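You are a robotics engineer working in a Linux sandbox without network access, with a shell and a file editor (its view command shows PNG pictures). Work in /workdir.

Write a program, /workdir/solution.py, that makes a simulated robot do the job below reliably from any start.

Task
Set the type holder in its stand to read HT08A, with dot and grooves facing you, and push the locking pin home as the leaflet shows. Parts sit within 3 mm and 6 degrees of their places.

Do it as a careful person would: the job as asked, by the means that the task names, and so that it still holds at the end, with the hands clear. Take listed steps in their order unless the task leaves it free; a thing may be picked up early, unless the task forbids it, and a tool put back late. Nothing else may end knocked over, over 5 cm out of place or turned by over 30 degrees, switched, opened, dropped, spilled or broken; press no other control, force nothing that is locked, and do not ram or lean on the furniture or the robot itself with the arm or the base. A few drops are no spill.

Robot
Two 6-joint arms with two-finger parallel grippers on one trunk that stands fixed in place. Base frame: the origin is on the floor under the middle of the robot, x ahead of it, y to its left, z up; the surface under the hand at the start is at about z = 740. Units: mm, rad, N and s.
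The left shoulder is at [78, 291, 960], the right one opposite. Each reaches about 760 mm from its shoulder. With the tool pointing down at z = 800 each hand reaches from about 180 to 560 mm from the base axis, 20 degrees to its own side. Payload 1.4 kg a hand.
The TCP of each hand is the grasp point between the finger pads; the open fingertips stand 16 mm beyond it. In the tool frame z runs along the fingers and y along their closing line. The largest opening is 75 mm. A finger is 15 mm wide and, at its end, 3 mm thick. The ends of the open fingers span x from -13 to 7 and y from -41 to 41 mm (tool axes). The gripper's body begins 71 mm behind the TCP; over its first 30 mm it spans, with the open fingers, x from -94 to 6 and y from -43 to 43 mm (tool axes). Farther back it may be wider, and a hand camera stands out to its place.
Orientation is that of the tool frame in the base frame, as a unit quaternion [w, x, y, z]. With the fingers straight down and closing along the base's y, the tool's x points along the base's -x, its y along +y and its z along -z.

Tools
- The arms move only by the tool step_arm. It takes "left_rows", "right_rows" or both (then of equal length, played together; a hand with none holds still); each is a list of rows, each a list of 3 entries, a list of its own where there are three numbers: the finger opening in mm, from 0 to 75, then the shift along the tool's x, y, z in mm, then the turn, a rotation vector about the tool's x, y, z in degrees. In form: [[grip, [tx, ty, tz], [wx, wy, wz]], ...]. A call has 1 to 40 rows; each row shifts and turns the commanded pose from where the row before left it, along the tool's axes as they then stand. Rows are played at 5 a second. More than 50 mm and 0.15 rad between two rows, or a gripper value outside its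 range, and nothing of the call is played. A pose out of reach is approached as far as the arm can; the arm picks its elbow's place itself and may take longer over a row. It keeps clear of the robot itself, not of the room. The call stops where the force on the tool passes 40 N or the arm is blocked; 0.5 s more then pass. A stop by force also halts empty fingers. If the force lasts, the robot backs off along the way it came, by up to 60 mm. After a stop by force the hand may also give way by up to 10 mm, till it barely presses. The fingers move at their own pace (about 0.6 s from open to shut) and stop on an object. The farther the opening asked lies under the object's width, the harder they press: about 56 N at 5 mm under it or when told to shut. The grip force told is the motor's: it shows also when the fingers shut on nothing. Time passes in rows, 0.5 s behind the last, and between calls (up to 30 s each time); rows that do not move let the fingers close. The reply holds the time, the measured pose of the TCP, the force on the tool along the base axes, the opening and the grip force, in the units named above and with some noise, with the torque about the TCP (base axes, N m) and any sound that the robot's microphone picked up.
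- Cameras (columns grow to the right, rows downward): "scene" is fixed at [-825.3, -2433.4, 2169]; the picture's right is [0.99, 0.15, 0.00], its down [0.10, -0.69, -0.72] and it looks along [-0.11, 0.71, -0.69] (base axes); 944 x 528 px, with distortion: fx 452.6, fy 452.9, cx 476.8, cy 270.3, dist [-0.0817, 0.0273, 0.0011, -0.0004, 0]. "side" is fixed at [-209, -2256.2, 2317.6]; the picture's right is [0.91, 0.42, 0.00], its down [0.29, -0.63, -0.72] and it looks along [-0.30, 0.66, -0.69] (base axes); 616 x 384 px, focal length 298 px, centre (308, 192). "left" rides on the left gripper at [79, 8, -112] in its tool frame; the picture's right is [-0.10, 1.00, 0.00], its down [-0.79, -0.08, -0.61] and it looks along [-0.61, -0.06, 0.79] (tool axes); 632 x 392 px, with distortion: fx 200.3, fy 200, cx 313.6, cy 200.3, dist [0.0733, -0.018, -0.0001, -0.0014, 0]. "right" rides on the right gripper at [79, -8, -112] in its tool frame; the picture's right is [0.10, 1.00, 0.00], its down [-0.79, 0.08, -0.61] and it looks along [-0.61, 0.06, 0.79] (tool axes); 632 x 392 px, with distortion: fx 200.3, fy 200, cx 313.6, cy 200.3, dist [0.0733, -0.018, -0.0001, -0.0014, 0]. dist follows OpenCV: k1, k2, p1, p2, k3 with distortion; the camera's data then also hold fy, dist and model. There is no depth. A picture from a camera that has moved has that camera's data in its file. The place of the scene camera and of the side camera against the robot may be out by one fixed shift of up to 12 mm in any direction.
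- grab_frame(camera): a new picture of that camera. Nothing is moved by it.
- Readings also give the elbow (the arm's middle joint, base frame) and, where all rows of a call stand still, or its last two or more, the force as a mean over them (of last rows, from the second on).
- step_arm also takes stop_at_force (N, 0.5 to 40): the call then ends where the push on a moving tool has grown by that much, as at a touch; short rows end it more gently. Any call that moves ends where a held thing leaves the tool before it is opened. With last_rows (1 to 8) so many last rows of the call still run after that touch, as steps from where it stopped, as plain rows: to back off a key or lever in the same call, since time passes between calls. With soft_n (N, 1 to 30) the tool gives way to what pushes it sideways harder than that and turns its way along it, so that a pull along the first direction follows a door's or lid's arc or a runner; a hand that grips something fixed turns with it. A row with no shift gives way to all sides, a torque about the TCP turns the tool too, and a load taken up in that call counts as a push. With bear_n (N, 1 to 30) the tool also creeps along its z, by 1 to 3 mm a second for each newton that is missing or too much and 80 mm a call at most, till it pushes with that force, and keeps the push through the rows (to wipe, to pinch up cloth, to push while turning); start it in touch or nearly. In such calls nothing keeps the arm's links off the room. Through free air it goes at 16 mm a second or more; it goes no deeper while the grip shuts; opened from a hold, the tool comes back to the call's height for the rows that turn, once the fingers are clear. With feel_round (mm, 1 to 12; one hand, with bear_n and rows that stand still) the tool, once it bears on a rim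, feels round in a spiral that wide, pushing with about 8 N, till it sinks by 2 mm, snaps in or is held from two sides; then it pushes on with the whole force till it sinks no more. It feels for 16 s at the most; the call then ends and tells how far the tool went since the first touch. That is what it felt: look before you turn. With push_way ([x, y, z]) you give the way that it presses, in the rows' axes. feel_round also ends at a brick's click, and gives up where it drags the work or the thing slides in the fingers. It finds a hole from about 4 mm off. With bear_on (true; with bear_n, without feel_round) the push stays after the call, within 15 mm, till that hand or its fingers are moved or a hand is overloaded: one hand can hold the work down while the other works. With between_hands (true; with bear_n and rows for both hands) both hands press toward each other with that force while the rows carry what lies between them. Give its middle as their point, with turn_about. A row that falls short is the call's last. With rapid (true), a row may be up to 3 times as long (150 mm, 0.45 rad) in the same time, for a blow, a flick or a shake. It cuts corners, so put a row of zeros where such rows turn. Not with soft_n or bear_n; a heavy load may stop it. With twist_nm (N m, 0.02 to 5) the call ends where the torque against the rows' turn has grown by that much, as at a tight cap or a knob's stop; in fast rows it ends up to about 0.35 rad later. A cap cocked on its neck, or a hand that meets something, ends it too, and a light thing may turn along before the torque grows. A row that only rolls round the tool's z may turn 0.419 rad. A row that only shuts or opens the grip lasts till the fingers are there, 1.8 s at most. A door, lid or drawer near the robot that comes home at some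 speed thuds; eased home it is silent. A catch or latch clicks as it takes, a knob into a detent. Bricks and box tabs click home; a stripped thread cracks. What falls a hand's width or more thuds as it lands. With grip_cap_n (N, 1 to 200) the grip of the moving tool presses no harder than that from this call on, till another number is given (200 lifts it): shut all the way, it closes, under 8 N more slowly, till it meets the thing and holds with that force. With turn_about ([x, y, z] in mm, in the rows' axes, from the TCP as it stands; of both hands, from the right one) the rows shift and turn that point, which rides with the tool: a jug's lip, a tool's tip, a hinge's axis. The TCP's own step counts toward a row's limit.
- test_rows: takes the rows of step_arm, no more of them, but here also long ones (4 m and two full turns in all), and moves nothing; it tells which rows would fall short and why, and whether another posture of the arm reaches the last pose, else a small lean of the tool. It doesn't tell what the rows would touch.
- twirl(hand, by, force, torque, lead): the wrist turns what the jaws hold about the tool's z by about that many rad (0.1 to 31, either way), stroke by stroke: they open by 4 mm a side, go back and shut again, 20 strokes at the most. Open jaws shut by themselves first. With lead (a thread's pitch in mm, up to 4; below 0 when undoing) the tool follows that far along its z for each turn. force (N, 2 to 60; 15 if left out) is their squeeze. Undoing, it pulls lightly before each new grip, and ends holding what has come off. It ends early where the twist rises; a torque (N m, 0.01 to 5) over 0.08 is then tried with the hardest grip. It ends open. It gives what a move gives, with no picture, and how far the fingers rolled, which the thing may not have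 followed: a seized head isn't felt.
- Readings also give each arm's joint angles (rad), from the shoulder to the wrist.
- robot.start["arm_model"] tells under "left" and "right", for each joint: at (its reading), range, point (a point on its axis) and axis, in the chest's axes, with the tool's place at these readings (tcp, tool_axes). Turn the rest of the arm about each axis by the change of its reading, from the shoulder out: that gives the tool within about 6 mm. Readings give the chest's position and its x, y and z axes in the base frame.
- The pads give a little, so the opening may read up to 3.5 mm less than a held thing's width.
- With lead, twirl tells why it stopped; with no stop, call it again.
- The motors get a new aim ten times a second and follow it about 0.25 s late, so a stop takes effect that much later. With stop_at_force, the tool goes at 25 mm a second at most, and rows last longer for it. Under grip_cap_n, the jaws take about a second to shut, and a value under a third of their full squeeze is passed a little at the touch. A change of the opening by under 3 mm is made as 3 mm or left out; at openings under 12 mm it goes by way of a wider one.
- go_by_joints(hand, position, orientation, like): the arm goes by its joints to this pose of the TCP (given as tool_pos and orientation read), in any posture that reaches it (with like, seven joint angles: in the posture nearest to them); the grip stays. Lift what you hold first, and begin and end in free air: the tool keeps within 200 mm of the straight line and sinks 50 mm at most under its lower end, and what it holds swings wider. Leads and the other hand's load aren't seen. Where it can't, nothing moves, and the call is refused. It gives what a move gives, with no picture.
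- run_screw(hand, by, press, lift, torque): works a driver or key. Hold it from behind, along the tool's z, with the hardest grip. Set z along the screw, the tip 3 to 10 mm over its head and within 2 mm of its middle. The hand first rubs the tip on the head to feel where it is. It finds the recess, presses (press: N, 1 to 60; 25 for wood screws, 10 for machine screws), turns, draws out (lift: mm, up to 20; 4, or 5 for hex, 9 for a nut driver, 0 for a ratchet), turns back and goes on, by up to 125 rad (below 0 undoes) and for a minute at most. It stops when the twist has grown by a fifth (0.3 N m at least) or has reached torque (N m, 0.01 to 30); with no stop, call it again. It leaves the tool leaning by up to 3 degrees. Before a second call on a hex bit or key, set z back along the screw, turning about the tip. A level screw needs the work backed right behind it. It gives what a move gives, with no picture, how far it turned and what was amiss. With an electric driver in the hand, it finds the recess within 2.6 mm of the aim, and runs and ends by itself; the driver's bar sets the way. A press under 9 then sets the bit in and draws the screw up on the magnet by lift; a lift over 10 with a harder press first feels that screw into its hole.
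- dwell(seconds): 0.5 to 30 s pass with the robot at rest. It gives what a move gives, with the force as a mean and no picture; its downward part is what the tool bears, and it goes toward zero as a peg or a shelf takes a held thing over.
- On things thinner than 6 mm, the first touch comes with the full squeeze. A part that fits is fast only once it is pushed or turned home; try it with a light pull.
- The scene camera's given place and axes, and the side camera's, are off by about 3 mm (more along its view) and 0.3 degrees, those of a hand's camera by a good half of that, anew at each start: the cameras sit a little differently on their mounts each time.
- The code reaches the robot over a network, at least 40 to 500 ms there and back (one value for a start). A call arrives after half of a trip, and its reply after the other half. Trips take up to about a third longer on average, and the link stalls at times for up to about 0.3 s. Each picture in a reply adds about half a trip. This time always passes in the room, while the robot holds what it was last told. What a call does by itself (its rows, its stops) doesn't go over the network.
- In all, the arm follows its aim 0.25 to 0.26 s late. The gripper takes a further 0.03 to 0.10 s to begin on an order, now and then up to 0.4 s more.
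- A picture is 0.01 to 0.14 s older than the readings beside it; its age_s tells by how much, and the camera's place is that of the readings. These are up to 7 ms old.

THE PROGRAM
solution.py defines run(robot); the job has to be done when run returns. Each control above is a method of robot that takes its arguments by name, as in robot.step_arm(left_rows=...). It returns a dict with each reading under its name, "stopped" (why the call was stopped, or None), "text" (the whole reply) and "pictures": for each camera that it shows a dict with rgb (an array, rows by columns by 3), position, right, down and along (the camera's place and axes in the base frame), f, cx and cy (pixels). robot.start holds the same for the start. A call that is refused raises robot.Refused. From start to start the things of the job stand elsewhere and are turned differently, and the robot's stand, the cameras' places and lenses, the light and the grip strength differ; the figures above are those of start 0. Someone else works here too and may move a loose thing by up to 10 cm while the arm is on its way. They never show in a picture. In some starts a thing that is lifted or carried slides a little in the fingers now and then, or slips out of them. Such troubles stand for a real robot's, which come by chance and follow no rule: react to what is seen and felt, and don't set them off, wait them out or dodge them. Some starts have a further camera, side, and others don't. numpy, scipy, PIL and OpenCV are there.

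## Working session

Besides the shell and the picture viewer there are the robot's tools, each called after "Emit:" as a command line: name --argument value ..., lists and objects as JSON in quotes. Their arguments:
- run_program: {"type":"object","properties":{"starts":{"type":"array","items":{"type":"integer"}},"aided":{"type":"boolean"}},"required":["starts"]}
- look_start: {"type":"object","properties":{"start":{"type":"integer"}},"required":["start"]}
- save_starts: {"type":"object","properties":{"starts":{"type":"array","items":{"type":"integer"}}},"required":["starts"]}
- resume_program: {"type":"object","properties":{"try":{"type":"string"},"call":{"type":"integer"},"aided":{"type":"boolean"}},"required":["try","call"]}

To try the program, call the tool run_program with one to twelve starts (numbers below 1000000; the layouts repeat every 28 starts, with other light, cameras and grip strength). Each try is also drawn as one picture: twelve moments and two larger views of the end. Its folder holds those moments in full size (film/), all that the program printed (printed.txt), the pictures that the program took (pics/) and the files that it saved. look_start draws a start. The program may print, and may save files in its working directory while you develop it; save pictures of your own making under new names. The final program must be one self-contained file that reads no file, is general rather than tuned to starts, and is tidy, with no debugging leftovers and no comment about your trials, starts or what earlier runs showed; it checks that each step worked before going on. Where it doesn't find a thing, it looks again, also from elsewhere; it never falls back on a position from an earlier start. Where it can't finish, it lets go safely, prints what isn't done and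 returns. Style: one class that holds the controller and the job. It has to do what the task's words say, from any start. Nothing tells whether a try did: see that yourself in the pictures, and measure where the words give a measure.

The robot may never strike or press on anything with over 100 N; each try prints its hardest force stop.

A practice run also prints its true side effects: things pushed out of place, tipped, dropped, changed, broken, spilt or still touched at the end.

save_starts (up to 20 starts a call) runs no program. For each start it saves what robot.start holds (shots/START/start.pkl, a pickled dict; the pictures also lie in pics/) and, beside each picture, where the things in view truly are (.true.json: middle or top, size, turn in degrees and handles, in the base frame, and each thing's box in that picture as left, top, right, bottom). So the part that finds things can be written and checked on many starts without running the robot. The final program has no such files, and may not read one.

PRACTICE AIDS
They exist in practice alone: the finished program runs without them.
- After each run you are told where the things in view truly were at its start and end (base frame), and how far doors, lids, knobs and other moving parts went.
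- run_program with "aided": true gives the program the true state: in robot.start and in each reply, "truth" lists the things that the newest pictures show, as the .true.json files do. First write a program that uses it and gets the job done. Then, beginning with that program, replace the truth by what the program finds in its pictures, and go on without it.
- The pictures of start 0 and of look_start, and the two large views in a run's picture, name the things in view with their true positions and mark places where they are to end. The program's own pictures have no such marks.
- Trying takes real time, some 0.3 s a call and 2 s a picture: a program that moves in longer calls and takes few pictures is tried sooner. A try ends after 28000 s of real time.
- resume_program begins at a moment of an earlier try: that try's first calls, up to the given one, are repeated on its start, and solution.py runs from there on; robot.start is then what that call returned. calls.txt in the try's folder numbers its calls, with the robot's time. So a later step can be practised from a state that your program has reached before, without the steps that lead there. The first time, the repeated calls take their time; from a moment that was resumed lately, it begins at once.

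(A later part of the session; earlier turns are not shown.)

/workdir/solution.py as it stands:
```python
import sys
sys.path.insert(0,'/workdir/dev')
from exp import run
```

```bash
cd /workdir && ls && wc -l src/*.py && cat dev/todo.py && cat dev/build.py && cat dev/exp.py
```

```text
L
S
dev
mont.py
pics
runs
shots
solution.py
src
start0
summ.py
   204 src/a_geom.py
   218 src/b_cam.py
   130 src/c_hand.py
   287 src/d_shape.py
   284 src/e_room.py
   161 src/f_read.py
   109 src/g_hold.py
   310 src/m_ctrl.py
   163 src/n_find.py
   116 src/p_plan.py
   423 src/q_job.py
  2405 total
op=j.play
def play(hand,aims):
    op(hand,aims); a=j.arms[hand]; q,m=solve_joints(a,np.array(aims))
    print(j.robot.n,len(aims),'q',np.degrees(a.q).round(1),'short',np.degrees(q[-1]-a.q).round(1),'margin',m.min().round(2),'gap',j.arm_gap(hand,[j.tool(hand)]).round(),j.reply[hand+'_ft_force'],[l for l in j.reply['text'].split('\n') if not l.startswith(('left_','right_','clock','chest'))])
j.play=play
j.advance('holder')
import glob,sys
src=''.join(open(f).read() for f in sorted(glob.glob('/workdir/src/[a-z]_*.py')))
open('/workdir/dev/sol.py','w').write(src)
if 'final' in sys.argv: open('/workdir/solution.py','w').write(src)
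from dbg import *
import traceback,warnings; warnings.filterwarnings("ignore","Gimbal")
class Counted:
    def __init__(s,r,n=0): s.r=r; s.start=r.start; s.n=n; s.Refused=r.Refused; s.T={}
    def __getattr__(s,n):
        def f(**kw):
            s.n+=1; o=getattr(s.r,n)(**kw); s.last=o
            if n=='grab_frame' and o.get('truth'): s.T={NAMES.get(t['name'],t['name']):t for t in o['truth']}
            if n=='test_rows' and ('short' in o['text'] and 'no row' not in o['text'].lower()): print('   test_rows',o['text'][:200].replace(chr(10),' | '))
            if o.get('stopped'): print('   !! stopped',o['stopped'],'call',s.n)
            return o
        return f
def f1(v): return '['+' '.join(f'{x:.1f}' for x in v)+']'
KEEP=False
class X(TypeSetter):
    before=None
    def say(s,*a): print(f'[{s.robot.n} t{s.reply["clock"]:.0f}]',*a,file=LOG,flush=True)
    def advance(s,name):
        s.ck(name); return super().advance(name)
    def ck(s,name):
        r=s.robot; s.robot=None; s.n0=r.n; rep=s.reply; s.reply={k:v for k,v in rep.items() if k not in('pictures','truth')}
        dump(s,f'/workdir/dev/ck/run/{os.getcwd().split("start")[-1]}_{rep["clock"]:.1f}.pkl'); s.robot=r
        s.say('== CK',name)
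    def take_stock(s):
        if s.room: return
        super().take_stock(); s.say('stock',' '.join(f'{n}:{t.agreement:.2f}'+('' if t.sure else '?') for n,t in s.parts.items()),'unread',len(s.unread()),'stand',ps(s.stand.pose))
    def lay_down(s,h): s.say('!! lay_down'); super().lay_down(h)
    def best_plan(s,T,seats,only=None):
        p=super().best_plan(T,seats,only)
        if p: s.say('plan',T.name,p.hand,f'c{p.cost:.1f} o{p.opening:.0f}'+(f' SKEW{p.skew}' if p.skew else ''),gdesc(p.grasp),f'low {f1(p.seat.low)}' if p.seat else 'rest '+(ps(p.rest) if p.rest is not None else 'ANY'))
        else: s.say('plan NONE',T.name,ps(T.pose))
        return p
    def shot(s,tag,views,things,centre=None,keep=False):
        if KEEP or keep: dump(Record(views=[Record(**{k:x for k,x in v.__dict__.items() if k in('pose','lens','rgb','clear','hand')}) for v in views],things=things,others=s.others(*things),truth=s.robot.T.get(things[0].name),before=X.before,hue={h:a.hue for h,a in s.arms.items()},tools={h:s.tool(h) for h in HANDS},stand=s.stand.pose),f'{s.robot.n:03d}_{tag}.pkl')
        grid([draw(v,things,size=400,centre=centre or things[0],pad=22,others=s.others(*things),dots=tag!='insp',gain=1.6 if tag=='insp' else 1) for v in views],3,f'{s.robot.n:03d}_{tag}.png')
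    def check_place(s,hand,T,reach):
        X.before=b=T.pose
        try: return super().check_place(hand,T,reach)
        finally: s.shot('place',[X.seen],[T]); s.say('  place',f'm{X.seen.matches}',f1(twist_between(X.seen.reckoned@inv(s.arms[hand].mount),X.seen.pose@inv(s.arms[hand].mount))*[1,1,1,57,57,57]),f'a{T.agreement:.2f} n{T.samples:.0f}',f1(twist_between(b,T.pose)*[1,1,1,57,57,57]))
    all=[]; log=None
    def look(s,hand): s.__class__.seen=super().look(hand); X.all=X.all[-3:]+[s.seen]; X.log is not None and X.log.append(s.seen); return s.seen
    def two_views(s,*a):
        V=super().two_views(*a); X.V=V
        if len(V)<2: s.say('  ONE VIEW'); s.keep('oneview',a)
        return V
    def keep(s,tag,extra=None):
        r=s.robot; s.robot=None; s.reply={k:v for k,v in s.reply.items() if k not in('pictures','truth')}
        dump((s,extra),f'{r.n:03d}_{tag}.pkl'); s.robot=r
    def measure_grip(s,hand,points,axis,anchored,*a):
        T=s.arms[hand].held; b=T.grip; X.before=T.pose; g=super().measure_grip(hand,points,axis,anchored,*a)
        s.say('  grip',f'w{s.opening(hand)} a{T.agreement:.2f}','anch',*[f'{getattr(v,"agreement",0):.2f}/{v.matches}' for v in X.V],'slip',f1(twist_between(b,T.grip)*[1,1,1,57,57,57]),'corr',f1(twist_between(T.grip,g)*[1,1,1,57,57,57]))
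        T.pose=s.tool(hand)@g; s.shot('grip',X.V,[T]+(s.fixed if anchored else [])); return g
    seat=None
    def play(s,hand,aims):
        try: super().play(hand,aims)
        except Trouble: s.say('PLAY',ps(aims[-1]),s.reply['stopped'],[l for l in s.reply['text'].split(chr(10)) if 'reach' in l],s.arm_gap(hand,[s.tool(hand)])); raise
    def follow(s,hand,poses,force=np.zeros(3),*a,**k):
        super().follow(hand,poses,force,*a,**k); T=s.arms[hand].held
        if sys._getframe(1).f_code.co_name=='push': s.say('    push',len(poses),f1(force),f1(sys._getframe(2).f_locals['tip']()[:3,3]),s.reply[hand+'_ft_force'])
        if X.seat and T and np.any(force):
            g=sys._getframe(2).f_locals.get('grip',T.grip); P=inv(X.seat.hole)@s.tool(hand)@g@X.seat.foot
            X.stages.append(f1(apply(P,X.seat.low)-X.seat.low)+f'{np.array(s.reply[hand+"_ft_force"])@X.seat.hole[:3,2]:.0f}')
    def lead_in(s,hand,T,seat,grip):
        X.stages=[]; X.seat=seat; ok=None
        try: ok=super().lead_in(hand,T,seat,grip); return ok
        finally: s.say('  lead',ok,' '.join(X.stages).replace('  ',' ').replace('[ ','[')); X.seat=None
    def let_go(s,hand):
        T=s.arms[hand].held; f=sys._getframe(1)
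        if f.f_code.co_name=='set_down': s.say('  down',f.f_locals['depth'],f"{s.tool(hand)[2,3]-f.f_locals['tool'][2,3]:.1f}")
        super().let_go(hand)
    def find_bore(s,hand,seat,grip):
        n=s.robot.n; ok=super().find_bore(hand,seat,grip); s.say('  bore',ok,'calls',s.robot.n-n,f1((inv(seat.hole)@s.tool(hand)@grip@seat.foot)[:3,3])); return ok
    def drive(s,hand,seat,grip):
        n=s.robot.n; super().drive(hand,seat,grip); s.say('  drive calls',s.robot.n-n,f1((inv(seat.hole)@s.tool(hand)@grip@seat.foot)[:3,3]))
    def check_seat(s,T,seat,views):
        X.all=list(views)
        try: super().check_seat(T,seat,views)
        finally:
            t=s.robot.T.get(T.name); s.say('  seat',f'a{T.agreement:.2f}',[round(float(v.agreement),2) for v in X.all],f1(twist_between(seat_pose(seat,-seat.depth),T.pose)*[1,1,1,57,57,57]),t and (t['centre'],t['yaw'],t['tilt']) or '')
            s.shot('seat',X.all,[T]+[o for o in s.fixed if o is not T])
    def find(s,name):
        super().find(name); s.say('  find',name,name in s.parts and ps(s.parts[name].pose),'unread',len(s.unread()))
    def inspect(s,T):
        X.log=[]; r=super().inspect(T); V=X.log; X.log=None
        if V:
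            s.shot('insp',V,[T],keep=True); s.say('  elev',[int(np.degrees(np.arcsin(unit(v.pose[:3,3]-T.pose[:3,3])[2]))) for v in V],[int(norm(v.pose[:3,3]-T.pose[:3,3])) for v in V])
        s.say('  inspect',T.name,r,f'a{T.agreement:.2f} e{getattr(T,"evidence",0):.0f}',ps(T.pose)); return r
    def attempt(s,action,*a):
        def logged(*a):
            try: return action(*a)
            except Trouble as e: s.say('!!',e); raise
            except Exception: s.say('!!!! EXC'); traceback.print_exc(file=LOG); raise
        if action==s.recover:
            try: logged()
            except Exception: pass
        else: super().attempt(logged,*a)
def run(robot):
    global T0,LOG; T0=time.time(); LOG=open('log.txt','w'); out=sys.stdout; sys.stdout=open('prints.txt','w') if 'work' in open('/workdir/dev/todo.py').read() else LOG
    if robot.start.get('clock',0)>0:
        F=glob.glob(f'/workdir/dev/ck/run/{os.getcwd().split("start")[-1]}_*.pkl'); c=robot.start['clock']; gap=lambda f:abs(float(f.split('_')[-1][:-4])-c)
        best=min(map(gap,F)); f=max([f for f in F if gap(f)<best+1.5],key=os.path.getmtime); print('resume',c,f)
        j=undump(f); j.__dict__.setdefault('shifted',[]); j.robot=Counted(robot,j.n0); j.note(robot.start); [(a.masks.clear(),a.__dict__.setdefault('stops',0)) for a in j.arms.values()]
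    else: j=X(Counted(robot))
    try: exec(open('/workdir/dev/todo.py').read(),{**globals(),'j':j})
    except Exception: traceback.print_exc(file=LOG)
    j.say('end',round(time.time()-T0)); sys.stdout=out
```

```bash
cd /workdir && cat src/a_geom.py src/b_cam.py src/c_hand.py
```

```text
"""Sets the type holder in its stand to read HT08A and locks it with the pin."""
from contextlib import contextmanager
from functools import lru_cache
from itertools import combinations

import cv2
import numpy as np
from scipy import ndimage, sparse
from scipy.linalg import hadamard
from scipy.spatial import ConvexHull, cKDTree
from scipy.spatial.transform import Rotation

TABLE = 740.0
SHOULDER_Z = 960.0
HANDS = ("left", "right")
EX, EY, EZ = np.eye(3)


class Record:
    """Named values that belong together."""

    def __init__(self, **values):
        vars(self).update(values)


# ---------------------------------------------------------------- frames

def unit(v):
    v = np.asarray(v, float)
    return v / (np.linalg.norm(v, axis=-1, keepdims=True) + 1e-12)


def norm(v):
    return np.linalg.norm(v, axis=-1)


def shift(x=0.0, y=0.0, z=0.0):
    x, y, z = np.broadcast_arrays(x, y, z)
    M = np.zeros(x.shape + (4, 4)) + np.eye(4)
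    M[..., 0, 3], M[..., 1, 3], M[..., 2, 3] = x, y, z
    return M


def spin(axis, angle):
    """Turn(s) by angle (rad) about coordinate axis 0, 1 or 2."""
    angle = np.asarray(angle, float)
    i, j = (axis + 1) % 3, (axis + 2) % 3
    M = np.zeros(angle.shape + (4, 4)) + np.eye(4)
    M[..., i, i] = M[..., j, j] = np.cos(angle)
    M[..., j, i] = np.sin(angle)
    M[..., i, j] = -np.sin(angle)
    return M


def rx(degrees):
    return spin(0, np.radians(degrees))


def ry(degrees):
    return spin(1, np.radians(degrees))


def rz(degrees):
    return spin(2, np.radians(degrees))


def frame(R, p=(0, 0, 0)):
    M = np.eye(4)
    M[:3, :3], M[:3, 3] = R, p
    return M


def axes_frame(axes, p):
    u, _, v = np.linalg.svd(np.array(axes, float).T)
    return frame(u @ v, p)


def rotation(vector):
    return cv2.Rodrigues(np.array(vector, float).reshape(3, 1))[0]


def rotation_vector(R):
    return Rotation.from_matrix(R[..., :3, :3]).as_rotvec()


def angle_between(A, B):
    """Degrees of turn between frames."""
    trace = np.sum(A[..., :3, :3] * B[..., :3, :3], axis=(-1, -2))
    return np.degrees(np.arccos(np.clip((trace - 1) / 2, -1, 1)))


def inv(M):
    return np.linalg.inv(M)


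def apply(M, P):
    return np.asarray(P, float) @ np.swapaxes(M[..., :3, :3], -1, -2) + (
        M[:3, 3] if M.ndim == 2 else M[..., None, :3, 3])


def twisted(M, x):
    """M shifted by x[:3] and turned about its own origin by x[3:], both in base axes."""
    return frame(rotation(x[3:6]) @ M[:3, :3], M[:3, 3] + x[:3])


def twist_between(A, B):
    return np.r_[B[:3, 3] - A[:3, 3], rotation_vector(B[:3, :3] @ A[:3, :3].T)]


def between(A, B, count):
    """So many frames evenly on the way from A to B, the last being B."""
    return [twisted(A, twist_between(A, B) * i / count) for i in range(1, count + 1)]


def leaning(x, y, z, yaw=0, forward=0, sideways=0):
    """Tool pose(s) with the fingers down, leaning forward and sideways, then turned."""
    return shift(x, y, z) @ rz(yaw) @ ry(-np.asarray(forward)) @ rx(sideways) @ ry(180)


def lattice(*ranges):
    return np.stack(np.meshgrid(*ranges, indexing="ij"), axis=-1).reshape(-1, len(ranges))


def skew(w):
    return np.cross(np.eye(3), w[..., None, :])


# ---------------------------------------------------------------- the arms

JOINT_AXES = (2, 1, 1, 1, 0, 2)


def arm_geometry(model):
    """Link offsets and joint ranges of an arm; every joint is zero with the arm straight up."""
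    used = [0, 1, 3, 4, 5, 6]
    point = np.array(model["point"])[used] + SHOULDER_Z * EZ
    axis = unit(np.array(model["axis"])[used])
    tool = axes_frame(model["tool_axes"], np.array(model["tcp"]) + SHOULDER_Z * EZ)
    wrist = point[4] + axis[4] * ((point[5] - point[4]) @ axis[4])
    lengths = norm(np.diff(np.vstack([point[1:4], wrist]), axis=0))
    links = [np.r_[point[0, :2], point[1, 2]], norm((point[1] - point[0])[:2]) * EX,
             *(lengths[:, None] * EZ), 0 * EZ, -apply(inv(tool), wrist)]
    arm = Record(links=np.array(links), limits=np.tile([-9.0, 9.0], (6, 1)))
    q = solve_joints(arm, tool)[0]
    sign = np.sign(np.sum(joint_axes(link_frames(arm, q)) * axis, axis=1))
    play = np.array(model["range"])[used] - np.array(model["at"])[used, None]
    arm.limits = np.sort(q[:, None] + sign[:, None] * play, axis=1)
    return arm


def link_frames(arm, q):
    """The frames of the six joints and of the tool."""
    M, frames = np.eye(4), []
    for i, axis in enumerate(JOINT_AXES):
        M = M @ shift(*arm.links[i]) @ spin(axis, q[..., i])
        frames.append(M)
    return np.stack(frames + [M @ shift(*arm.links[6])], axis=-3)


def tool_pose(arm, q):
    return link_frames(arm, q)[..., 6, :, :]


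def joint_axes(frames):
    return np.stack([frames[..., i, :3, a] for i, a in enumerate(JOINT_AXES)], axis=-2)


def jacobian(frames, point):
    axes = joint_axes(frames)
    return np.vstack([np.cross(axes, point - frames[:6, :3, 3]).T, axes.T])


def solve_joints(arm, M):
    """Joint angles for tool pose(s) M and their margin (rad) to the limits, < 0 out of reach."""
    wrist = M[..., :3, 3] - M[..., :3, :3] @ arm.links[6] - arm.links[0]
    turn = np.arctan2(wrist[..., 1], wrist[..., 0])
    R = spin(2, -turn) @ M
    pitch = np.arctan2(R[..., 0, 2], R[..., 2, 2]) % (2 * np.pi)
    upper, fore, hand = arm.links[2:5, 2]
    out = norm(wrist[..., :2]) - arm.links[1, 0] - hand * np.sin(pitch)
    up = wrist[..., 2] - hand * np.cos(pitch)
    cosine = (out ** 2 + up ** 2 - upper ** 2 - fore ** 2) / (2 * upper * fore)
    elbow = np.arccos(np.clip(cosine, -1, 1))
    shoulder = np.arctan2(out, up) - np.arctan2(fore * np.sin(elbow), upper + fore * np.cos(elbow))
    q = np.stack([turn, shoulder, elbow, pitch - shoulder - elbow,
                  -np.arcsin(np.clip(R[..., 1, 2], -1, 1)),
                  np.arctan2(R[..., 1, 0], R[..., 1, 1])], axis=-1)
    margin = np.minimum(q - arm.limits[:, 0], arm.limits[:, 1] - q).min(axis=-1)
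    return q, np.minimum(margin, np.minimum(elbow - 0.25, 4 * (0.97 - cosine)))


def gravity_load(frames):
    """Rough torque (N m) of the arm's weight on each joint."""
    p = frames[:, :3, 3]
    masses = [(1.5, (p[1] + p[2]) / 2, 2), (1.0, (p[2] + p[3]) / 2, 3), (0.4, p[3], 4),
              (0.4, p[4], 5), (0.9, apply(frames[6], [-30, 0, -95]), 6)]
    axes = joint_axes(frames)
    return sum(9.81e-3 * kg * np.sum(np.cross(at - p[:6], -EZ) * axes, axis=1) * (np.arange(6) < n)
               for kg, at, n in masses)


def read_pose(reply, hand):
    w, x, y, z = reply[hand + "_orientation"]
    return frame(Rotation.from_quat([x, y, z, w]).as_matrix(), reply[hand + "_tool_pos"])


# ---------------------------------------------------------------- cameras

def camera_pose(picture):
    return axes_frame([picture["right"], picture["down"], picture["along"]], picture["position"])


def lens_of(picture):
    return Record(f=np.array([picture["f"], picture.get("fy", picture["f"])]),
                  centre=np.array([picture["cx"], picture["cy"]]),
                  dist=list(picture.get("dist", [0] * 5))[:4], size=picture["rgb"].shape[1::-1])


def distort(lens, x, y):
    k1, k2, p1, p2 = lens.dist
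    r2 = x * x + y * y
    gain = 1 + r2 * (k1 + k2 * r2)
    return (x * gain + 2 * p1 * x * y + p2 * (r2 + 2 * x * x),
            y * gain + 2 * p2 * x * y + p1 * (r2 + 2 * y * y))


def to_pixels(lens, Q):
    """Pixels of points in the camera's frame; far outside the picture if it can't see them."""
    z = np.maximum(Q[..., 2], 1e-3)
    x, y = np.clip(Q[..., 0] / z, -9, 9), np.clip(Q[..., 1] / z, -9, 9)
    uv = np.stack(distort(lens, x, y), axis=-1) * lens.f.astype(x.dtype) + lens.centre.astype(x.dtype)
    uv[(z < 1) | (x * x + y * y > 3.6)] = -1000
    return uv.astype(np.float32)


def project(view, P):
    return to_pixels(view.lens, (P - view.pose[:3, 3]) @ view.pose[:3, :3])


def to_rays(lens, uv):
    target = (np.asarray(uv, float) - lens.centre) / lens.f
    xy = target.copy()
    for _ in range(8):
        xy += 0.9 * (target - np.stack(distort(lens, xy[..., 0], xy[..., 1]), axis=-1))
    return np.concatenate([xy, np.ones(xy.shape[:-1] + (1,))], axis=-1)


def rays(view, uv):
    return unit(to_rays(view.lens, uv) @ view.pose[:3, :3].T)


def at_height(view, uv, z):
    d = rays(view, uv)
    return view.pose[:3, 3] + d * ((z - view.pose[2, 3]) / np.minimum(d[..., 2], -1e-3))[..., None]


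def sample(image, uv, how=cv2.INTER_LINEAR):
    """Picture values at any array of pixel places; 0 outside."""
    flat = np.asarray(uv, np.float32).reshape(-1, 2)
    padded = np.zeros((len(flat) // 512 * 512 + 512, 2), np.float32)
    padded[:len(flat)] = flat
    values = cv2.remap(image, padded.reshape(-1, 512, 2), None, how)
    return values.reshape((-1,) + image.shape[2:])[:len(flat)].reshape(uv.shape[:-1] + image.shape[2:])


def lookup(mask, uv):
    return sample(mask, uv, cv2.INTER_NEAREST)


def blur(image, sigma):
    return cv2.GaussianBlur(np.asarray(image, np.float32), (0, 0), sigma)


def erode(mask, size):
    return cv2.erode(mask.astype(np.uint8), np.ones((size, size), np.uint8))


def dilate(mask, size):
    return cv2.dilate(mask.astype(np.uint8), np.ones((size, size), np.uint8))


def peak_offset(before, peak, after):
    return 0.5 * (before - after) / (before - 2 * peak + after - 1e-9)


# ---------------------------------------------------------------- self-calibration
# An arm's errors, six numbers each: joint offsets, camera mount, sag under load, backlash and the place of its base.

USUAL_ERRORS = np.radians([0] * 12 + [0, 0.04, 0.02, 0.5, 0.5, 0.5] + [-0.06] * 6 + [0] * 6)
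ERROR_SPREAD = np.r_[np.radians([2.0] * 6), [1.2] * 3, np.radians([0.2] * 3), np.radians([0.01, 0.04, 0.05, 0.3, 0.3, 0.3]),
                     np.radians([0.05] * 6), [3.0] * 3, np.radians([0.3, 1.2, 0.01])]
JOINT_SCATTER = np.radians([0.04, 0.04, 0.04, 0.08, 0.08, 0.08])
PATCH = 16  # cells from the middle of a patch of table to its rim


def joint_error(arm, load, lag):
    return arm.errors[:6] + arm.errors[12:18] * load + arm.errors[18:24] * lag


def base_error(arm):
    base = shift(*arm.links[0])
    return twisted(base, arm.errors[24:]) @ inv(base)


def true_mount(arm):
    return arm.mount @ frame(rotation(arm.errors[9:12]), arm.errors[6:9])


def place_view(arm, view):
    """Puts the view where the arm's errors say; gives the derivatives by them and by the joints."""
    frames = base_error(arm) @ link_frames(arm, view.q + joint_error(arm, view.load, view.lag) + view.scatter)
    view.tool = frames[6]
    view.pose = view.tool @ true_mount(arm)
    by_joint = jacobian(frames, view.pose[:3, 3])
    by_mount = np.kron(np.eye(2), view.pose[:3, :3])
    by_base = np.eye(6)
    by_base[:3, 3:] = -skew(view.pose[:3, 3] - arm.links[0])
    return np.hstack([by_joint, by_mount, by_joint * view.load, by_joint * view.lag, by_base]), by_joint


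@lru_cache(maxsize=1)
def ground_grid(cell):
    x, y = np.meshgrid(np.arange(120, 750, cell), np.arange(-330, 470, cell), indexing="ij")
    return np.stack([x, y, np.full_like(x, TABLE)], axis=-1).astype(np.float32)


def table_grain(view, cell):
    """The mottle of the table's top as a view shows it, on a grid, and the share of each patch that shows."""
    ground, eye = ground_grid(cell), view.pose[:3, 3]
    uv = project(view, ground)
    mask = (lookup(view.table, uv) * (norm(ground - eye) < 2.2 * (eye[2] - TABLE))).astype(np.float32)
    shade = sample(view.shade, uv) * mask
    fine, coarse = (blur(shade, s) / (blur(mask, s) + 1e-4) for s in (0.8, 4))
    return Record(cell=cell, mottle=np.clip(fine - coarse, -0.04, 0.04) * mask, mask=mask,
                  cover=cv2.blur(mask, (2 * PATCH + 1,) * 2))


def table_map(views, cell=1.5):
    """The grain of the whole table."""
    mottle, count = 0, 0
    for view in views:
        grain = table_grain(view, cell)
        mottle, count = mottle + grain.mottle, count + grain.mask
    return Record(cell=cell, mottle=mottle / np.maximum(count, 1), cover=cv2.blur(np.minimum(count, 1), (2 * PATCH + 1,) * 2))


def match_grains(first, second, reach, step):
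    """Where patches of the first grain lie in it and in the second."""
    ground, rim, pairs = ground_grid(first.cell), PATCH + reach, []
    spots = rim + step * np.argwhere(first.cover[rim:-rim:step, rim:-rim:step] > 0.8)
    for a, b in spots[second.cover[spots[:, 0], spots[:, 1]] > 0.6]:
        score = cv2.matchTemplate(second.mottle[a - rim:a + rim + 1, b - rim:b + rim + 1],
                                  first.mottle[a - PATCH:a + PATCH + 1, b - PATCH:b + PATCH + 1], cv2.TM_CCORR_NORMED)
        _, best, _, (v, u) = cv2.minMaxLoc(score)
        if best > 0.65 and 0 < u < 2 * reach and 0 < v < 2 * reach:
            off = [u + peak_offset(*score[u - 1:u + 2, v]) - reach, v + peak_offset(*score[u, v - 1:v + 2]) - reach, 0]
            pairs.append([ground[a, b], ground[a, b] + first.cell * np.array(off)])
    return np.swapaxes(np.reshape(pairs, (-1, 2, 3)), 0, 1)


def match_table(views, reach, cell, step):
    """Rows (view, view, ray, ray) that meet on the same spot of the table's top."""
    grains, matches = [table_grain(view, cell) for view in views], []
    for i, j in combinations(range(len(views)), 2):
        seen = [apply(inv(views[k].pose), P) for k, P in zip((i, j), match_grains(grains[i], grains[j], reach, step))]
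        matches.append(np.c_[np.tile([i, j], (len(seen[0]), 1)), seen[0], seen[1]])
    return np.vstack(matches)


def landing(poses, ray):
    """Where rays of cameras at these poses meet the table, and the derivatives by the cameras' twists."""
    d = (poses[..., :3, :3] @ ray[..., None])[..., 0]
    way = d * ((TABLE - poses[..., 2, 3]) / d[:, 2])[:, None]
    along = np.eye(2, 3) - (d[:, :2] / d[:, 2:])[:, :, None] * EZ
    return (poses[..., :3, 3] + way)[:, :2], np.concatenate([along, -along @ skew(way)], axis=2)


def align(view, table):
    """Corrects a view's place by the map of the table's grain."""
    reckoned, x, prior = view.pose, np.zeros(6), spread(3, 0.7)
    for reach, step, sigma in ((10, 16, 3.0), (4, 12, 1.0)):
        seen, mapped = match_grains(table_grain(view, table.cell), table, reach, step)
        ray = apply(inv(view.pose), seen)
        for _ in range(6 if len(seen) > 3 else 0):
            at, J = landing(view.pose, ray)
            miss = at - mapped[:, :2]
            weight, J = np.repeat(1 / (sigma ** 2 + 2 * norm(miss) ** 2), 2), J.reshape(-1, 6)
            x -= np.linalg.solve(J.T @ (weight[:, None] * J) + prior, J.T @ (weight * miss.ravel()) + prior @ x)
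            view.pose = twisted(reckoned, x)
    view.matches = len(seen)


def adjust_errors(arms, views, matches, sigma):
    """Fits the arms' errors to the matches, which miss by about sigma (mm)."""
    n, count = len(matches), len(views)
    first, second = matches[:, 0].astype(int), matches[:, 1].astype(int)
    usual = np.r_[USUAL_ERRORS, USUAL_ERRORS, np.zeros(6 * count)]
    prior = 1 / np.r_[ERROR_SPREAD, ERROR_SPREAD, np.tile(JOINT_SCATTER, count)] ** 2
    columns = np.c_[first[:, None] * 6 + np.arange(6), second[:, None] * 6 + np.arange(6)]
    for _ in range(8):
        chain = np.zeros((6 * count, len(prior)))
        for i, view in enumerate(views):
            rows, k = slice(6 * i, 6 * i + 6), 30 * HANDS.index(view.hand)
            chain[rows, k:k + 30], chain[rows, 60 + 6 * i:66 + 6 * i] = place_view(arms[view.hand], view)
        poses = np.array([view.pose for view in views])
        (a, Ja), (b, Jb) = landing(poses[first], matches[:, 2:5]), landing(poses[second], matches[:, 5:8])
        height = (poses[first, 2, 3] + poses[second, 2, 3] - 2 * TABLE)[:, None]
        scale = 540 / height / sigma
        miss = (a - b) * scale
        J = np.concatenate([Ja, -Jb], axis=2) * scale[:, :, None]
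        J[:, :, [2, 8]] -= (miss / height)[:, :, None]
        J = sparse.csr_matrix((J.ravel(), (np.repeat(np.arange(2 * n), 12), np.repeat(columns, 2, 0).ravel())),
                              shape=(2 * n, 6 * count))
        weight = np.repeat(1 / (1 + norm(miss) ** 2), 2)
        x = np.concatenate([arms[hand].errors for hand in HANDS] + [view.scatter for view in views])
        H = chain.T @ (J.T @ sparse.diags(weight) @ J).toarray() @ chain + np.diag(prior)
        x -= np.linalg.solve(H, chain.T @ (J.T @ (weight * miss.ravel())) + prior * (x - usual))
        arms["left"].errors, arms["right"].errors = x[:30], x[30:60]
        for view, scatter in zip(views, x[60:].reshape(-1, 6)):
            view.scatter = scatter
    for view in views:
        place_view(arms[view.hand], view)


# ---------------------------------------------------------------- the hand's own shape

# A finger from tip to root: z, far edge in x, thickness (tool frame, mm).
FINGER = np.array([(15, -7, 3), (0, -20, 5.5), (-13, -33, 8), (-32, -56, 16), (-42, -87, 20),
                   (-53, -96, 25), (-70, -96, 25)])
FINGER_BACK = 7.0
HAND_BOXES = [((-95, -44, -101), (7, 44, -68)), ((-80, -36, -145), (-8, 36, -101)),
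              ((-8, -24, -135), (70, 24, -112)), ((64, -30, -146), (101, 30, -101)),
              ((-82, -40, -205), (-6, 40, -145))]
HAND_OUTLINE = np.array([((-96, -62, -205), (7, 62, -32)), ((-56, -54, -32), (7, 54, 15)),
                         ((7, -30, -146), (101, 30, -101))], float)
TRUNK = np.array([((-110, -490, 830), (150, 490, 902)), ((-110, -40, 900), (-20, 40, 1500)),
                  ((20, 250, 900), (130, 350, 1020)), ((20, -350, 900), (130, -250, 1020))], float)
# The robot's own guard keeps about these balls on the hand (centre, radius) out of this box.
GUARD_BALLS = np.array([(-41, 0, -83, 82), (-29, 0, -38, 71), (67, 0, -125, 36)], float)
GUARD_BOX = np.array([((-110, -490, 799), (150, 490, 860))], float)


def spaced(a, b, gap):
    return np.linspace(a, b, max(2, int(np.ceil(np.max(np.abs(np.subtract(b, a))) / gap)) + 1))


def box_skin(low, high, gap):
    P = np.stack(np.meshgrid(*[spaced(a, b, gap) for a, b in zip(low, high)]), axis=-1).reshape(-1, 3)
    return P[np.any((P == low) | (P == high), axis=1)]


@lru_cache(maxsize=None)
def hand_pieces(opening, gap=10.0):
    """Points on the convex pieces of a hand."""
    pieces = []
    for side in (-1, 1):
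        for a, b in zip(FINGER, FINGER[1:]):
            fine = gap * (0.6 if b[0] > -20 else 1.2)
            pieces.append(np.array([(x, side * (opening / 2 + y), z)
                                    for z, edge, thick in spaced(a, b, 1.5 * fine)
                                    for x in spaced(edge, FINGER_BACK, fine) for y in (0, thick)]))
    return pieces + [box_skin(low, high, 1.6 * gap) for low, high in HAND_BOXES]


@lru_cache(maxsize=None)
def hand_points(opening):
    """Points on a hand and the room to allow round each."""
    P = np.unique(np.vstack(hand_pieces(opening, 9.0)[:4] + hand_pieces(opening, 9.0)[6:10]
                            + hand_pieces(opening, 14.0)[4:6] + hand_pieces(opening, 14.0)[10:]), axis=0)
    return P, np.interp(P[:, 2], (-70, -10, 5), (7, 2, 0))


def box_distance(P, boxes):
    """How far points lie outside the nearest of some boxes."""
    d = np.abs(P[..., None, :] - boxes.mean(axis=1)) - (boxes[:, 1] - boxes[:, 0]) / 2
    return (norm(np.maximum(d, 0)) + np.minimum(d.max(axis=-1), 0)).min(axis=-1)


def fill_hull(mask, uv):
    uv = uv[uv[:, 0] > -900]
    if len(uv) > 2:
        cv2.fillConvexPoly(mask, cv2.convexHull(np.round(uv).astype(np.int32)), 1)


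def own_hand_mask(lens, mount, opening):
    mask = np.zeros(lens.size[::-1], np.uint8)
    for piece in hand_pieces(opening, 7.0)[:-3]:
        fill_hull(mask, to_pixels(lens, apply(inv(mount), piece)))
    return dilate(mask, 5)


def arm_beads(frames):
    """Centres and radii of balls that cover an arm from the shoulder to the wrist."""
    p = frames[..., :3, 3]
    t = np.linspace(0, 1, 6)[:, None]
    beads = [p[..., i, None, :] * (1 - t) + p[..., i + 1, None, :] * t for i in (1, 2)]
    return np.concatenate(beads + [p[..., 4:5, :]], axis=-2), np.r_[[50.0] * 6, 62, 60, 55, 50, 45, 42, 45]


def other_arm_mask(view, frames, opening):
    mask = np.zeros(view.lens.size[::-1], np.uint8)
    for piece in hand_pieces(round(opening)):
        fill_hull(mask, project(view, apply(frames[6], piece)))
    ball = unit(box_skin((-1, -1, -1), (1, 1, 1), 0.5))
    for centre, radius in zip(*arm_beads(frames)):
        fill_hull(mask, project(view, centre + radius * ball))
    return dilate(mask, 5)


# ---------------------------------------------------------------- colours

def add_colours(view):
    logs = np.log(blur(view.rgb, 0.8) + 3)
    view.shade = logs.mean(axis=2)
    logs = blur(logs, 0.8)
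    view.hue = logs[..., :2] - logs[..., 1:]


def table_pixels(view):
    x, y = np.meshgrid(np.arange(200, 620, 5), np.arange(-200, 380, 5))
    uv = project(view, np.stack([x, y, 0 * x + TABLE], axis=-1).reshape(-1, 3))
    return uv[lookup(view.clear, uv) > 0]


def table_hue(views):
    """The commonest hue over the work area."""
    hues = np.vstack([sample(view.hue, table_pixels(view)) for view in views])
    hue = np.median(hues, axis=0)
    for _ in range(6):
        hue = hues[np.all(np.abs(hues - hue) < [0.04, 0.06], axis=1)].mean(axis=0)
    return hue


UNSEEN, BARE, WOOD, BLACK, BRASS, RED, OTHER, KNOWN = range(8)


def mark_table(view, hue):
    """Sorts the pixels by colour."""
    tint = view.hue - hue.astype(np.float32)
    warm, yellow = tint[..., 0], tint[..., 1]
    like = (np.abs(warm) < 0.06) & (np.abs(yellow) < 0.085) & (view.shade > np.log(40)) & (view.clear > 0)
    view.table = erode(dilate(erode(like, 5), 5), 5)
    view.bright = np.median(view.shade[view.table > 0]) if view.table.any() else np.log(120)
    view.grey = view.rgb.mean(axis=2, dtype=np.float32) / np.float32(np.exp(view.bright))
    light = view.shade - view.bright
    steep = norm(np.dstack(np.gradient(view.shade))) > 0.055
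    gloss = (yellow < -0.1) & (warm - 0.4 * yellow > 0.045) & (warm < 0.08) & (light < 0)
    black = erode(dilate(view.clear * ((light < -0.95) | (erode(gloss, 2) > 0)), 5), 5)
    view.kinds = (view.clear * np.select(
        [black > 0, warm > 0.75, (yellow > 0.45) & (yellow > 2 * warm + 0.15), (warm > 0.12) & (yellow > 0.1),
         dilate(erode(like & ~steep & (light > -0.6), 3), 3) > 0],
        [BLACK, RED, BRASS, WOOD, BARE], OTHER)).astype(np.uint8)
```

```bash
cd /workdir && cat src/g_hold.py src/p_plan.py
```

```text
# ---------------------------------------------------------------- ways to hold and seat the parts

PAD = 10.0  # from the TCP to the middle of a fingertip's pad
REGRASP = 5.0  # the cost of setting a part down to grip it anew
HAND_CORNERS = np.insert(hand_points(30)[0][ConvexHull(hand_points(30)[0]).vertices], 3, 1, axis=1)
PAD_POINTS = np.array([(x, 0, z) for z in range(14, -14, -2) for x in range(6, -34, -2)
                       if x > np.interp(-z, -FINGER[:, 0], FINGER[:, 1])], float)


def slides(across, along):
    """The ways in which a part may shift and turn between the fingers."""
    x, z, pitch = lattice(across, along, range(-33, 34, 3)).T
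    return shift(x, 0, z + PAD) @ ry(pitch) @ shift(z=-PAD)


def grasps_on(box, turns, across, along, weight, centre):
    """Tool poses that pinch a box along the y axis of each turn, and what each costs for a weak hold."""
    x, z, pitch = lattice(across, along, np.arange(-180, 180, 10)).T
    tools = (shift(*box.mean(axis=0)) @ turns[:, None] @ shift(x, 0, z) @ ry(pitch) @ shift(z=-PAD)).reshape(-1, 4, 4)
    touching = box_distance(apply(tools, PAD_POINTS), box[None]) < 0
    tools, touching = tools[touching.sum(axis=1) > 16], touching[touching.sum(axis=1) > 16]
    share = touching / touching.sum(axis=1, keepdims=True)
    middle = share @ PAD_POINTS
    patch = np.sum(share * norm(PAD_POINTS - middle[:, None]), axis=1)
    lever = norm((apply(inv(tools), [centre])[:, 0] - middle)[:, ::2])
    return tools, (10 + 0.15 * weight * lever) / patch + 0.1 * np.abs(middle[:, 0] + 2)


def equip(shape, width, weight, centre, sink, holds, rests):
    """Adds to a shape its grasps and its poses of rest on a table, with their costs.

    sink is how far the fingers go beyond a grasp to be sure of its depth."""
    shape.width, shape.weight, shape.centre, shape.sink = width, weight, np.array(centre, float), sink
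    shape.reach = norm(shape.skin - centre).max()
    shape.grasps, shape.costs = map(np.concatenate, zip(*[grasps_on(*hold, weight, centre) for hold in holds]))
    shape.rests = [(shift(z=-apply(turn, shape.skin)[:, 2].min()) @ turn @ shift(*-shape.centre * [1, 1, 0]), cost)
                   for turn, cost in rests]


equip(TYPE, 14.0, 0.6, (0, 0, 0), 1.0,
      [(TYPE.boxes[0], rz((0, 90, 180, 270)), (-3, 0, 3), (-18, -10, 0, 6, 11, 15, 18))],
      [(rx(0), 0), (rx(90), 2), (rx(-90), 2), (ry(90), 2), (ry(-90), 2)])
equip(HOLDER, 27.0, 4.6, (0, 0, -21), 1.0,
      [(HOLDER.boxes[0], rz((0, 180)), (-30, -15, 0, 15, 30), (-5, 0, 4)),
       (HOLDER.boxes[0], rx((-90, 90)), (-36, -28, -20, 20, 28, 36), (-6, 0, 6))],
      [(rx(0), 0.5), (ry(90), 1), (ry(-90), 1)])
equip(PIN, 14.0, 0.4, (-12, 0, 0), 3.5,
      [(PIN.boxes[1], (rx((-20, 0, 20))[:, None] @ rz((0, 180))).reshape(-1, 4, 4), (-3, 0, 3), (0, 2, 4))],
      [(ry(-2.9), 0)])
TYPE.slides = HOLDER.slides = slides(range(-12, 13, 2), range(-14, 27, 2))
PIN.slides = slides([0], (0, 3))
PIN.costs += norm(PIN.grasps[:, 0, :3] + [np.cos(0.45), 0, np.sin(0.45)])


# A seat is one way to set a part. hole: its mouth (z outward); foot: the end of the part that enters; low: the foot's
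# point that leads; depth, least (mm): how far it goes in, and how far it has to be led; lean (degrees), bias and
# hover (mm): how it comes; press, keep, slide and push (N): the forces to land, to stay down, to rub and to finish.


def holder_seats(stand):
    return [Record(hole=stand @ shift(z=SEAT), foot=shift(z=-HOLDER_HEIGHT), low=SHANK_RADIUS * way, depth=39.0,
                   least=39.0, lean=13.0, bias=4.0, hover=25.0, press=3.0, keep=2.0, slide=4.0, push=8.0, cost=0.0,
                   hands=HANDS) for way in (EX, -EY)]


def type_seats(holder, slot):
    return [Record(hole=holder @ shift((slot - 2) * SLOT_PITCH), foot=shift(z=-TYPE_HALF[2]),
                   low=np.array([7.0, back, 0]), depth=SLOT_DEPTH, least=8.0, lean=lean, bias=bias, hover=33.0,
                   press=2.5, keep=3.0, slide=4.2, push=4.0, cost=0.3 * (back < 0) + 2.0 * (lean < 20), hands=HANDS)
            for lean, bias in ((21.0, 5.8), (14.0, 4.2)) for back in (7, -7)]


def pin_seats(holder):
    return [Record(hole=holder @ shift(*PIN_HOLE) @ ry(90) @ rz(roll), foot=shift(-PIN_SHAFT) @ ry(90), low=0 * EX,
                   depth=90.0, least=87.5, lean=0.0, bias=0.0, hover=22.0, push=12.0, cost=0.0, hands=HANDS[1:])
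            for roll in (0, -20, 20)]


def seat_pose(seat, height, aside=0.0, lean=0.0):
    """The part's pose with its foot so far out of the hole, moved and leaning towards its low point."""
    way = unit(seat.low)
    return (seat.hole @ shift(*(seat.low + aside * way + height * EZ))
            @ frame(rotation(np.cross(EZ, way) * np.radians(lean))) @ shift(*-seat.low) @ inv(seat.foot))


def way_up(tools):
    """The steepest way up that the part between open fingers doesn't bar."""
    return unit(EZ - tools[..., :3, 1] * tools[..., 2:3, 1])


def moved(M, by):
    return shift(*np.moveaxis(by, -1, 0)) @ M


def askew(tools, degrees):
    """Tool poses turned about the vertical through their pads; closing fingers turn a loose part along."""
    pads = shift(*np.moveaxis(tools[..., :3, 3] + PAD * tools[..., :3, 2], -1, 0))
    return pads @ rz(degrees) @ inv(pads) @ tools


def crowding(room):
    """The cost of having only so much room."""
    return np.where(room > 1, 6 / (1 + np.maximum(room, 1)), np.inf)


def title(name):
    return f"type {name}" if len(name) == 1 else name

    # ------------------------------------------------------------ planning

    def effort(self, hand, tools, lift=35):
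        """A quick guess of how awkward it is to come down to each tool pose; inf where it can't be done."""
        tilt = np.degrees(np.arccos(np.clip(-tools[:, 2, 2], -1, 1)))
        costs, some = np.full(len(tools), np.inf), np.flatnonzero(tilt < 62)
        some = some[(np.min(tools[some, 2] @ HAND_CORNERS.T, axis=1) > TABLE + 1)
                    & (np.max(tools[some, 1] @ HAND_CORNERS.T, axis=1) < self.room.wall - 12)]
        margin = solve_joints(self.arms[hand], np.array([tools[some], shift(z=lift) @ tools[some]]))[1].min(axis=0)
        costs[some] = np.where(margin > 0.08, (tilt[some] / 35) ** 2 + 0.1 / np.maximum(margin, 0.08), np.inf)
        failures = sum((norm(tools[:, :3, 3] - failed[:3, 3]) < 15) & (angle_between(tools, failed) < 25)
                       for side, failed in self.failures if side == hand)
        across = np.maximum(tools[:, 1, 3] * (1 if hand == "right" else -1) - 150, 0) / 40
        return costs + across + 2.0 * failures ** 2

    def access(self, hand, thing, pose, grasps, skew=0):
        """The cost of each grasp of a thing at a pose, and the opening to come with."""
        tools = askew(pose @ grasps, skew)
        costs, openings = self.effort(hand, tools), np.zeros(len(grasps))
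        some = np.flatnonzero(np.isfinite(costs))
        tools, best = tools[some], np.full(len(some), np.inf)
        for play, cost in ((16, 0), (8, 1.5)):
            opening, trying = round(thing.shape.width + play + 0.7 * abs(skew)), np.flatnonzero(best > cost + 1)
            way = moved(tools[trying], np.array([0, 12, 30])[:, None, None] * way_up(tools[trying])).reshape(-1, 4, 4)
            room = self.clearance(hand, way, opening, apart=[thing])
            if thing.shape is HOLDER:
                room[box_distance(apply(inv(pose) @ way, hand_points(opening)[0][::3]), HOLDER.boxes).min(axis=1) < 3] = 0
            cost = cost + crowding(room.reshape(3, -1).min(axis=0))
            openings[some[trying[cost < best[trying]]]] = opening
            best[trying] = np.minimum(best[trying], cost)
        costs[some] += best
        return costs, openings

    def seating(self, hand, thing, seat, grasps):
        """The cost of seating a part with each grasp."""
        if hand not in seat.hands:
            return np.full(len(grasps), np.inf)
        stages = [seat_pose(seat, seat.hover, 0, seat.lean), seat_pose(seat, -1, 0, seat.lean),
                  seat_pose(seat, -seat.least), seat_pose(seat, -seat.depth)]
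        costs = seat.cost + np.max([self.effort(hand, stage @ grasps, 0) for stage in stages[:3]], axis=0)
        some = np.flatnonzero(np.isfinite(costs))
        room = [self.clearance(hand, stage @ grasps[some], thing.shape.width + 4, apart=[thing]) for stage in stages]
        costs[some] += crowding(np.min(room[:3], axis=0) + bool(self.holding(thing))) + 1.0 * (room[3] < 1.5)
        return costs

    def table_room(self, P, thing):
        """How far the spots under points are from the table's rim and from all that stands on it but the thing."""
        return at_voxels(self.room.table[..., None], P) * self.distance(P * [1, 1, 0] + (TABLE + 7) * EZ, [thing])

    def open_places(self, thing):
        """Frames on open parts of the table, and the cost of taking a part to each."""
        spots, radii = lattice(range(240, 600, 20), range(-200, 400, 20), [TABLE]), np.arange(0, 105, 8)
        free = np.all(self.table_room(spots[:, None, None] + radii[:, None, None] * SPOKES, thing) > 6, axis=2)
        free = radii[np.cumprod(free, axis=1).sum(axis=1) - 1] * free[:, 0]
        to_stand = norm(spots - self.stand.pose[:3, 3])
        costs = (120 / (free + 1.0) + norm(spots - thing.pose[:3, 3]) / 400 + to_stand / 600
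                 + 9 * (free < min(thing.shape.reach, 30) + 10) + 9 * (to_stand < 110))
        places = distinct(shift(*spots.T), -costs, 10, np.zeros((1, 3)), 60)
        return places, costs[cKDTree(spots).query(places[:, :3, 3])[1]]

    def resting_places(self, thing):
        """Poses in which a part could stand on open parts of the table, and their costs."""
        rests = [(place @ rz(yaw) @ rest, near + cost * (1 if thing.sure else 5))
                 for place, near in zip(*self.open_places(thing)) if near < 9
                 for rest, cost in thing.shape.rests for yaw in range(0, 360, 45)]
        poses, costs = np.array([pose for pose, _ in rests]).reshape(-1, 4, 4), np.array([cost for _, cost in rests])
        P = apply(poses, thing.shape.skin[::4])
        fits = np.all(self.table_room(P[:, :, None] + 14 * SPOKES[::4], thing) > 6, axis=(1, 2))
        return poses[fits], costs[fits]

    def plan(self, thing, seats, only, skew):
        """The next carry of a part: to its "seat", else to a "rest" where it can be gripped anew. None if there is no way.

        Without seats any rest will do, and if there is none the part is to be laid down anyhow."""
        grasps, weak, bearer = thing.shape.grasps, thing.shape.costs, self.holding(thing)
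        if bearer:
            grasps, weak = np.concatenate([grasps, [inv(thing.grip)]]), np.r_[weak, np.inf]
            start, openings = np.full((2, 2, len(grasps)), np.inf)
            start[HANDS.index(bearer), -1] = 0
        else:
            start, openings = np.swapaxes([self.access(hand, thing, thing.pose, grasps, skew) for hand in HANDS], 0, 1)
            start += weak + abs(skew) / 8
        if not np.isfinite(start).any():
            return None

        def carry(costs, **goal):
            side, k = np.unravel_index(costs.argmin(), costs.shape)[-2:]
            return Record(hand=HANDS[side], grasp=grasps[k], opening=openings[side, k], skew=skew, cost=costs.min(), **goal)

        direct, finish = None, np.inf
        if seats:
            ways = np.array([[self.seating(hand, thing, seat, grasps) for hand in HANDS] for seat in seats])
            finish, k = ways.min(axis=0), np.min(start + ways, axis=(1, 2)).argmin()
            if only != "rest" and np.isfinite(start + ways[k]).any():
                direct = carry(start + ways[k], seat=seats[k])
            if only == "seat" or direct and direct.cost < finish.min() + REGRASP:
                return direct
        rests, prices = self.resting_places(thing)
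        efforts = np.array([[self.effort(hand, rest @ grasps) for hand in HANDS] for rest in rests]) + crowding(16)
        checked = []
        while len(rests) and len(checked) < 16:
            onward, worth = finish, prices
            for _ in range(3 if seats else 0):
                worth = prices + REGRASP + np.min(efforts + weak + onward, axis=(1, 2))
                onward = np.minimum(finish, np.min(efforts + worth[:, None, None], axis=0))
            costs = np.min(start + efforts, axis=(1, 2)) + worth
            costs[checked] -= 0.3 * len(checked)
            k = costs.argmin()
            if not costs[k] < (direct.cost if direct else np.inf):
                break
            if k in checked:
                return carry(start + efforts[k] + worth[k], seat=None, rest=rests[k])
            efforts[k] = [self.access(hand, thing, rests[k], grasps)[0] for hand in HANDS]
            checked.append(k)
        return direct if seats else carry(start + 99, seat=None, rest=None)
```

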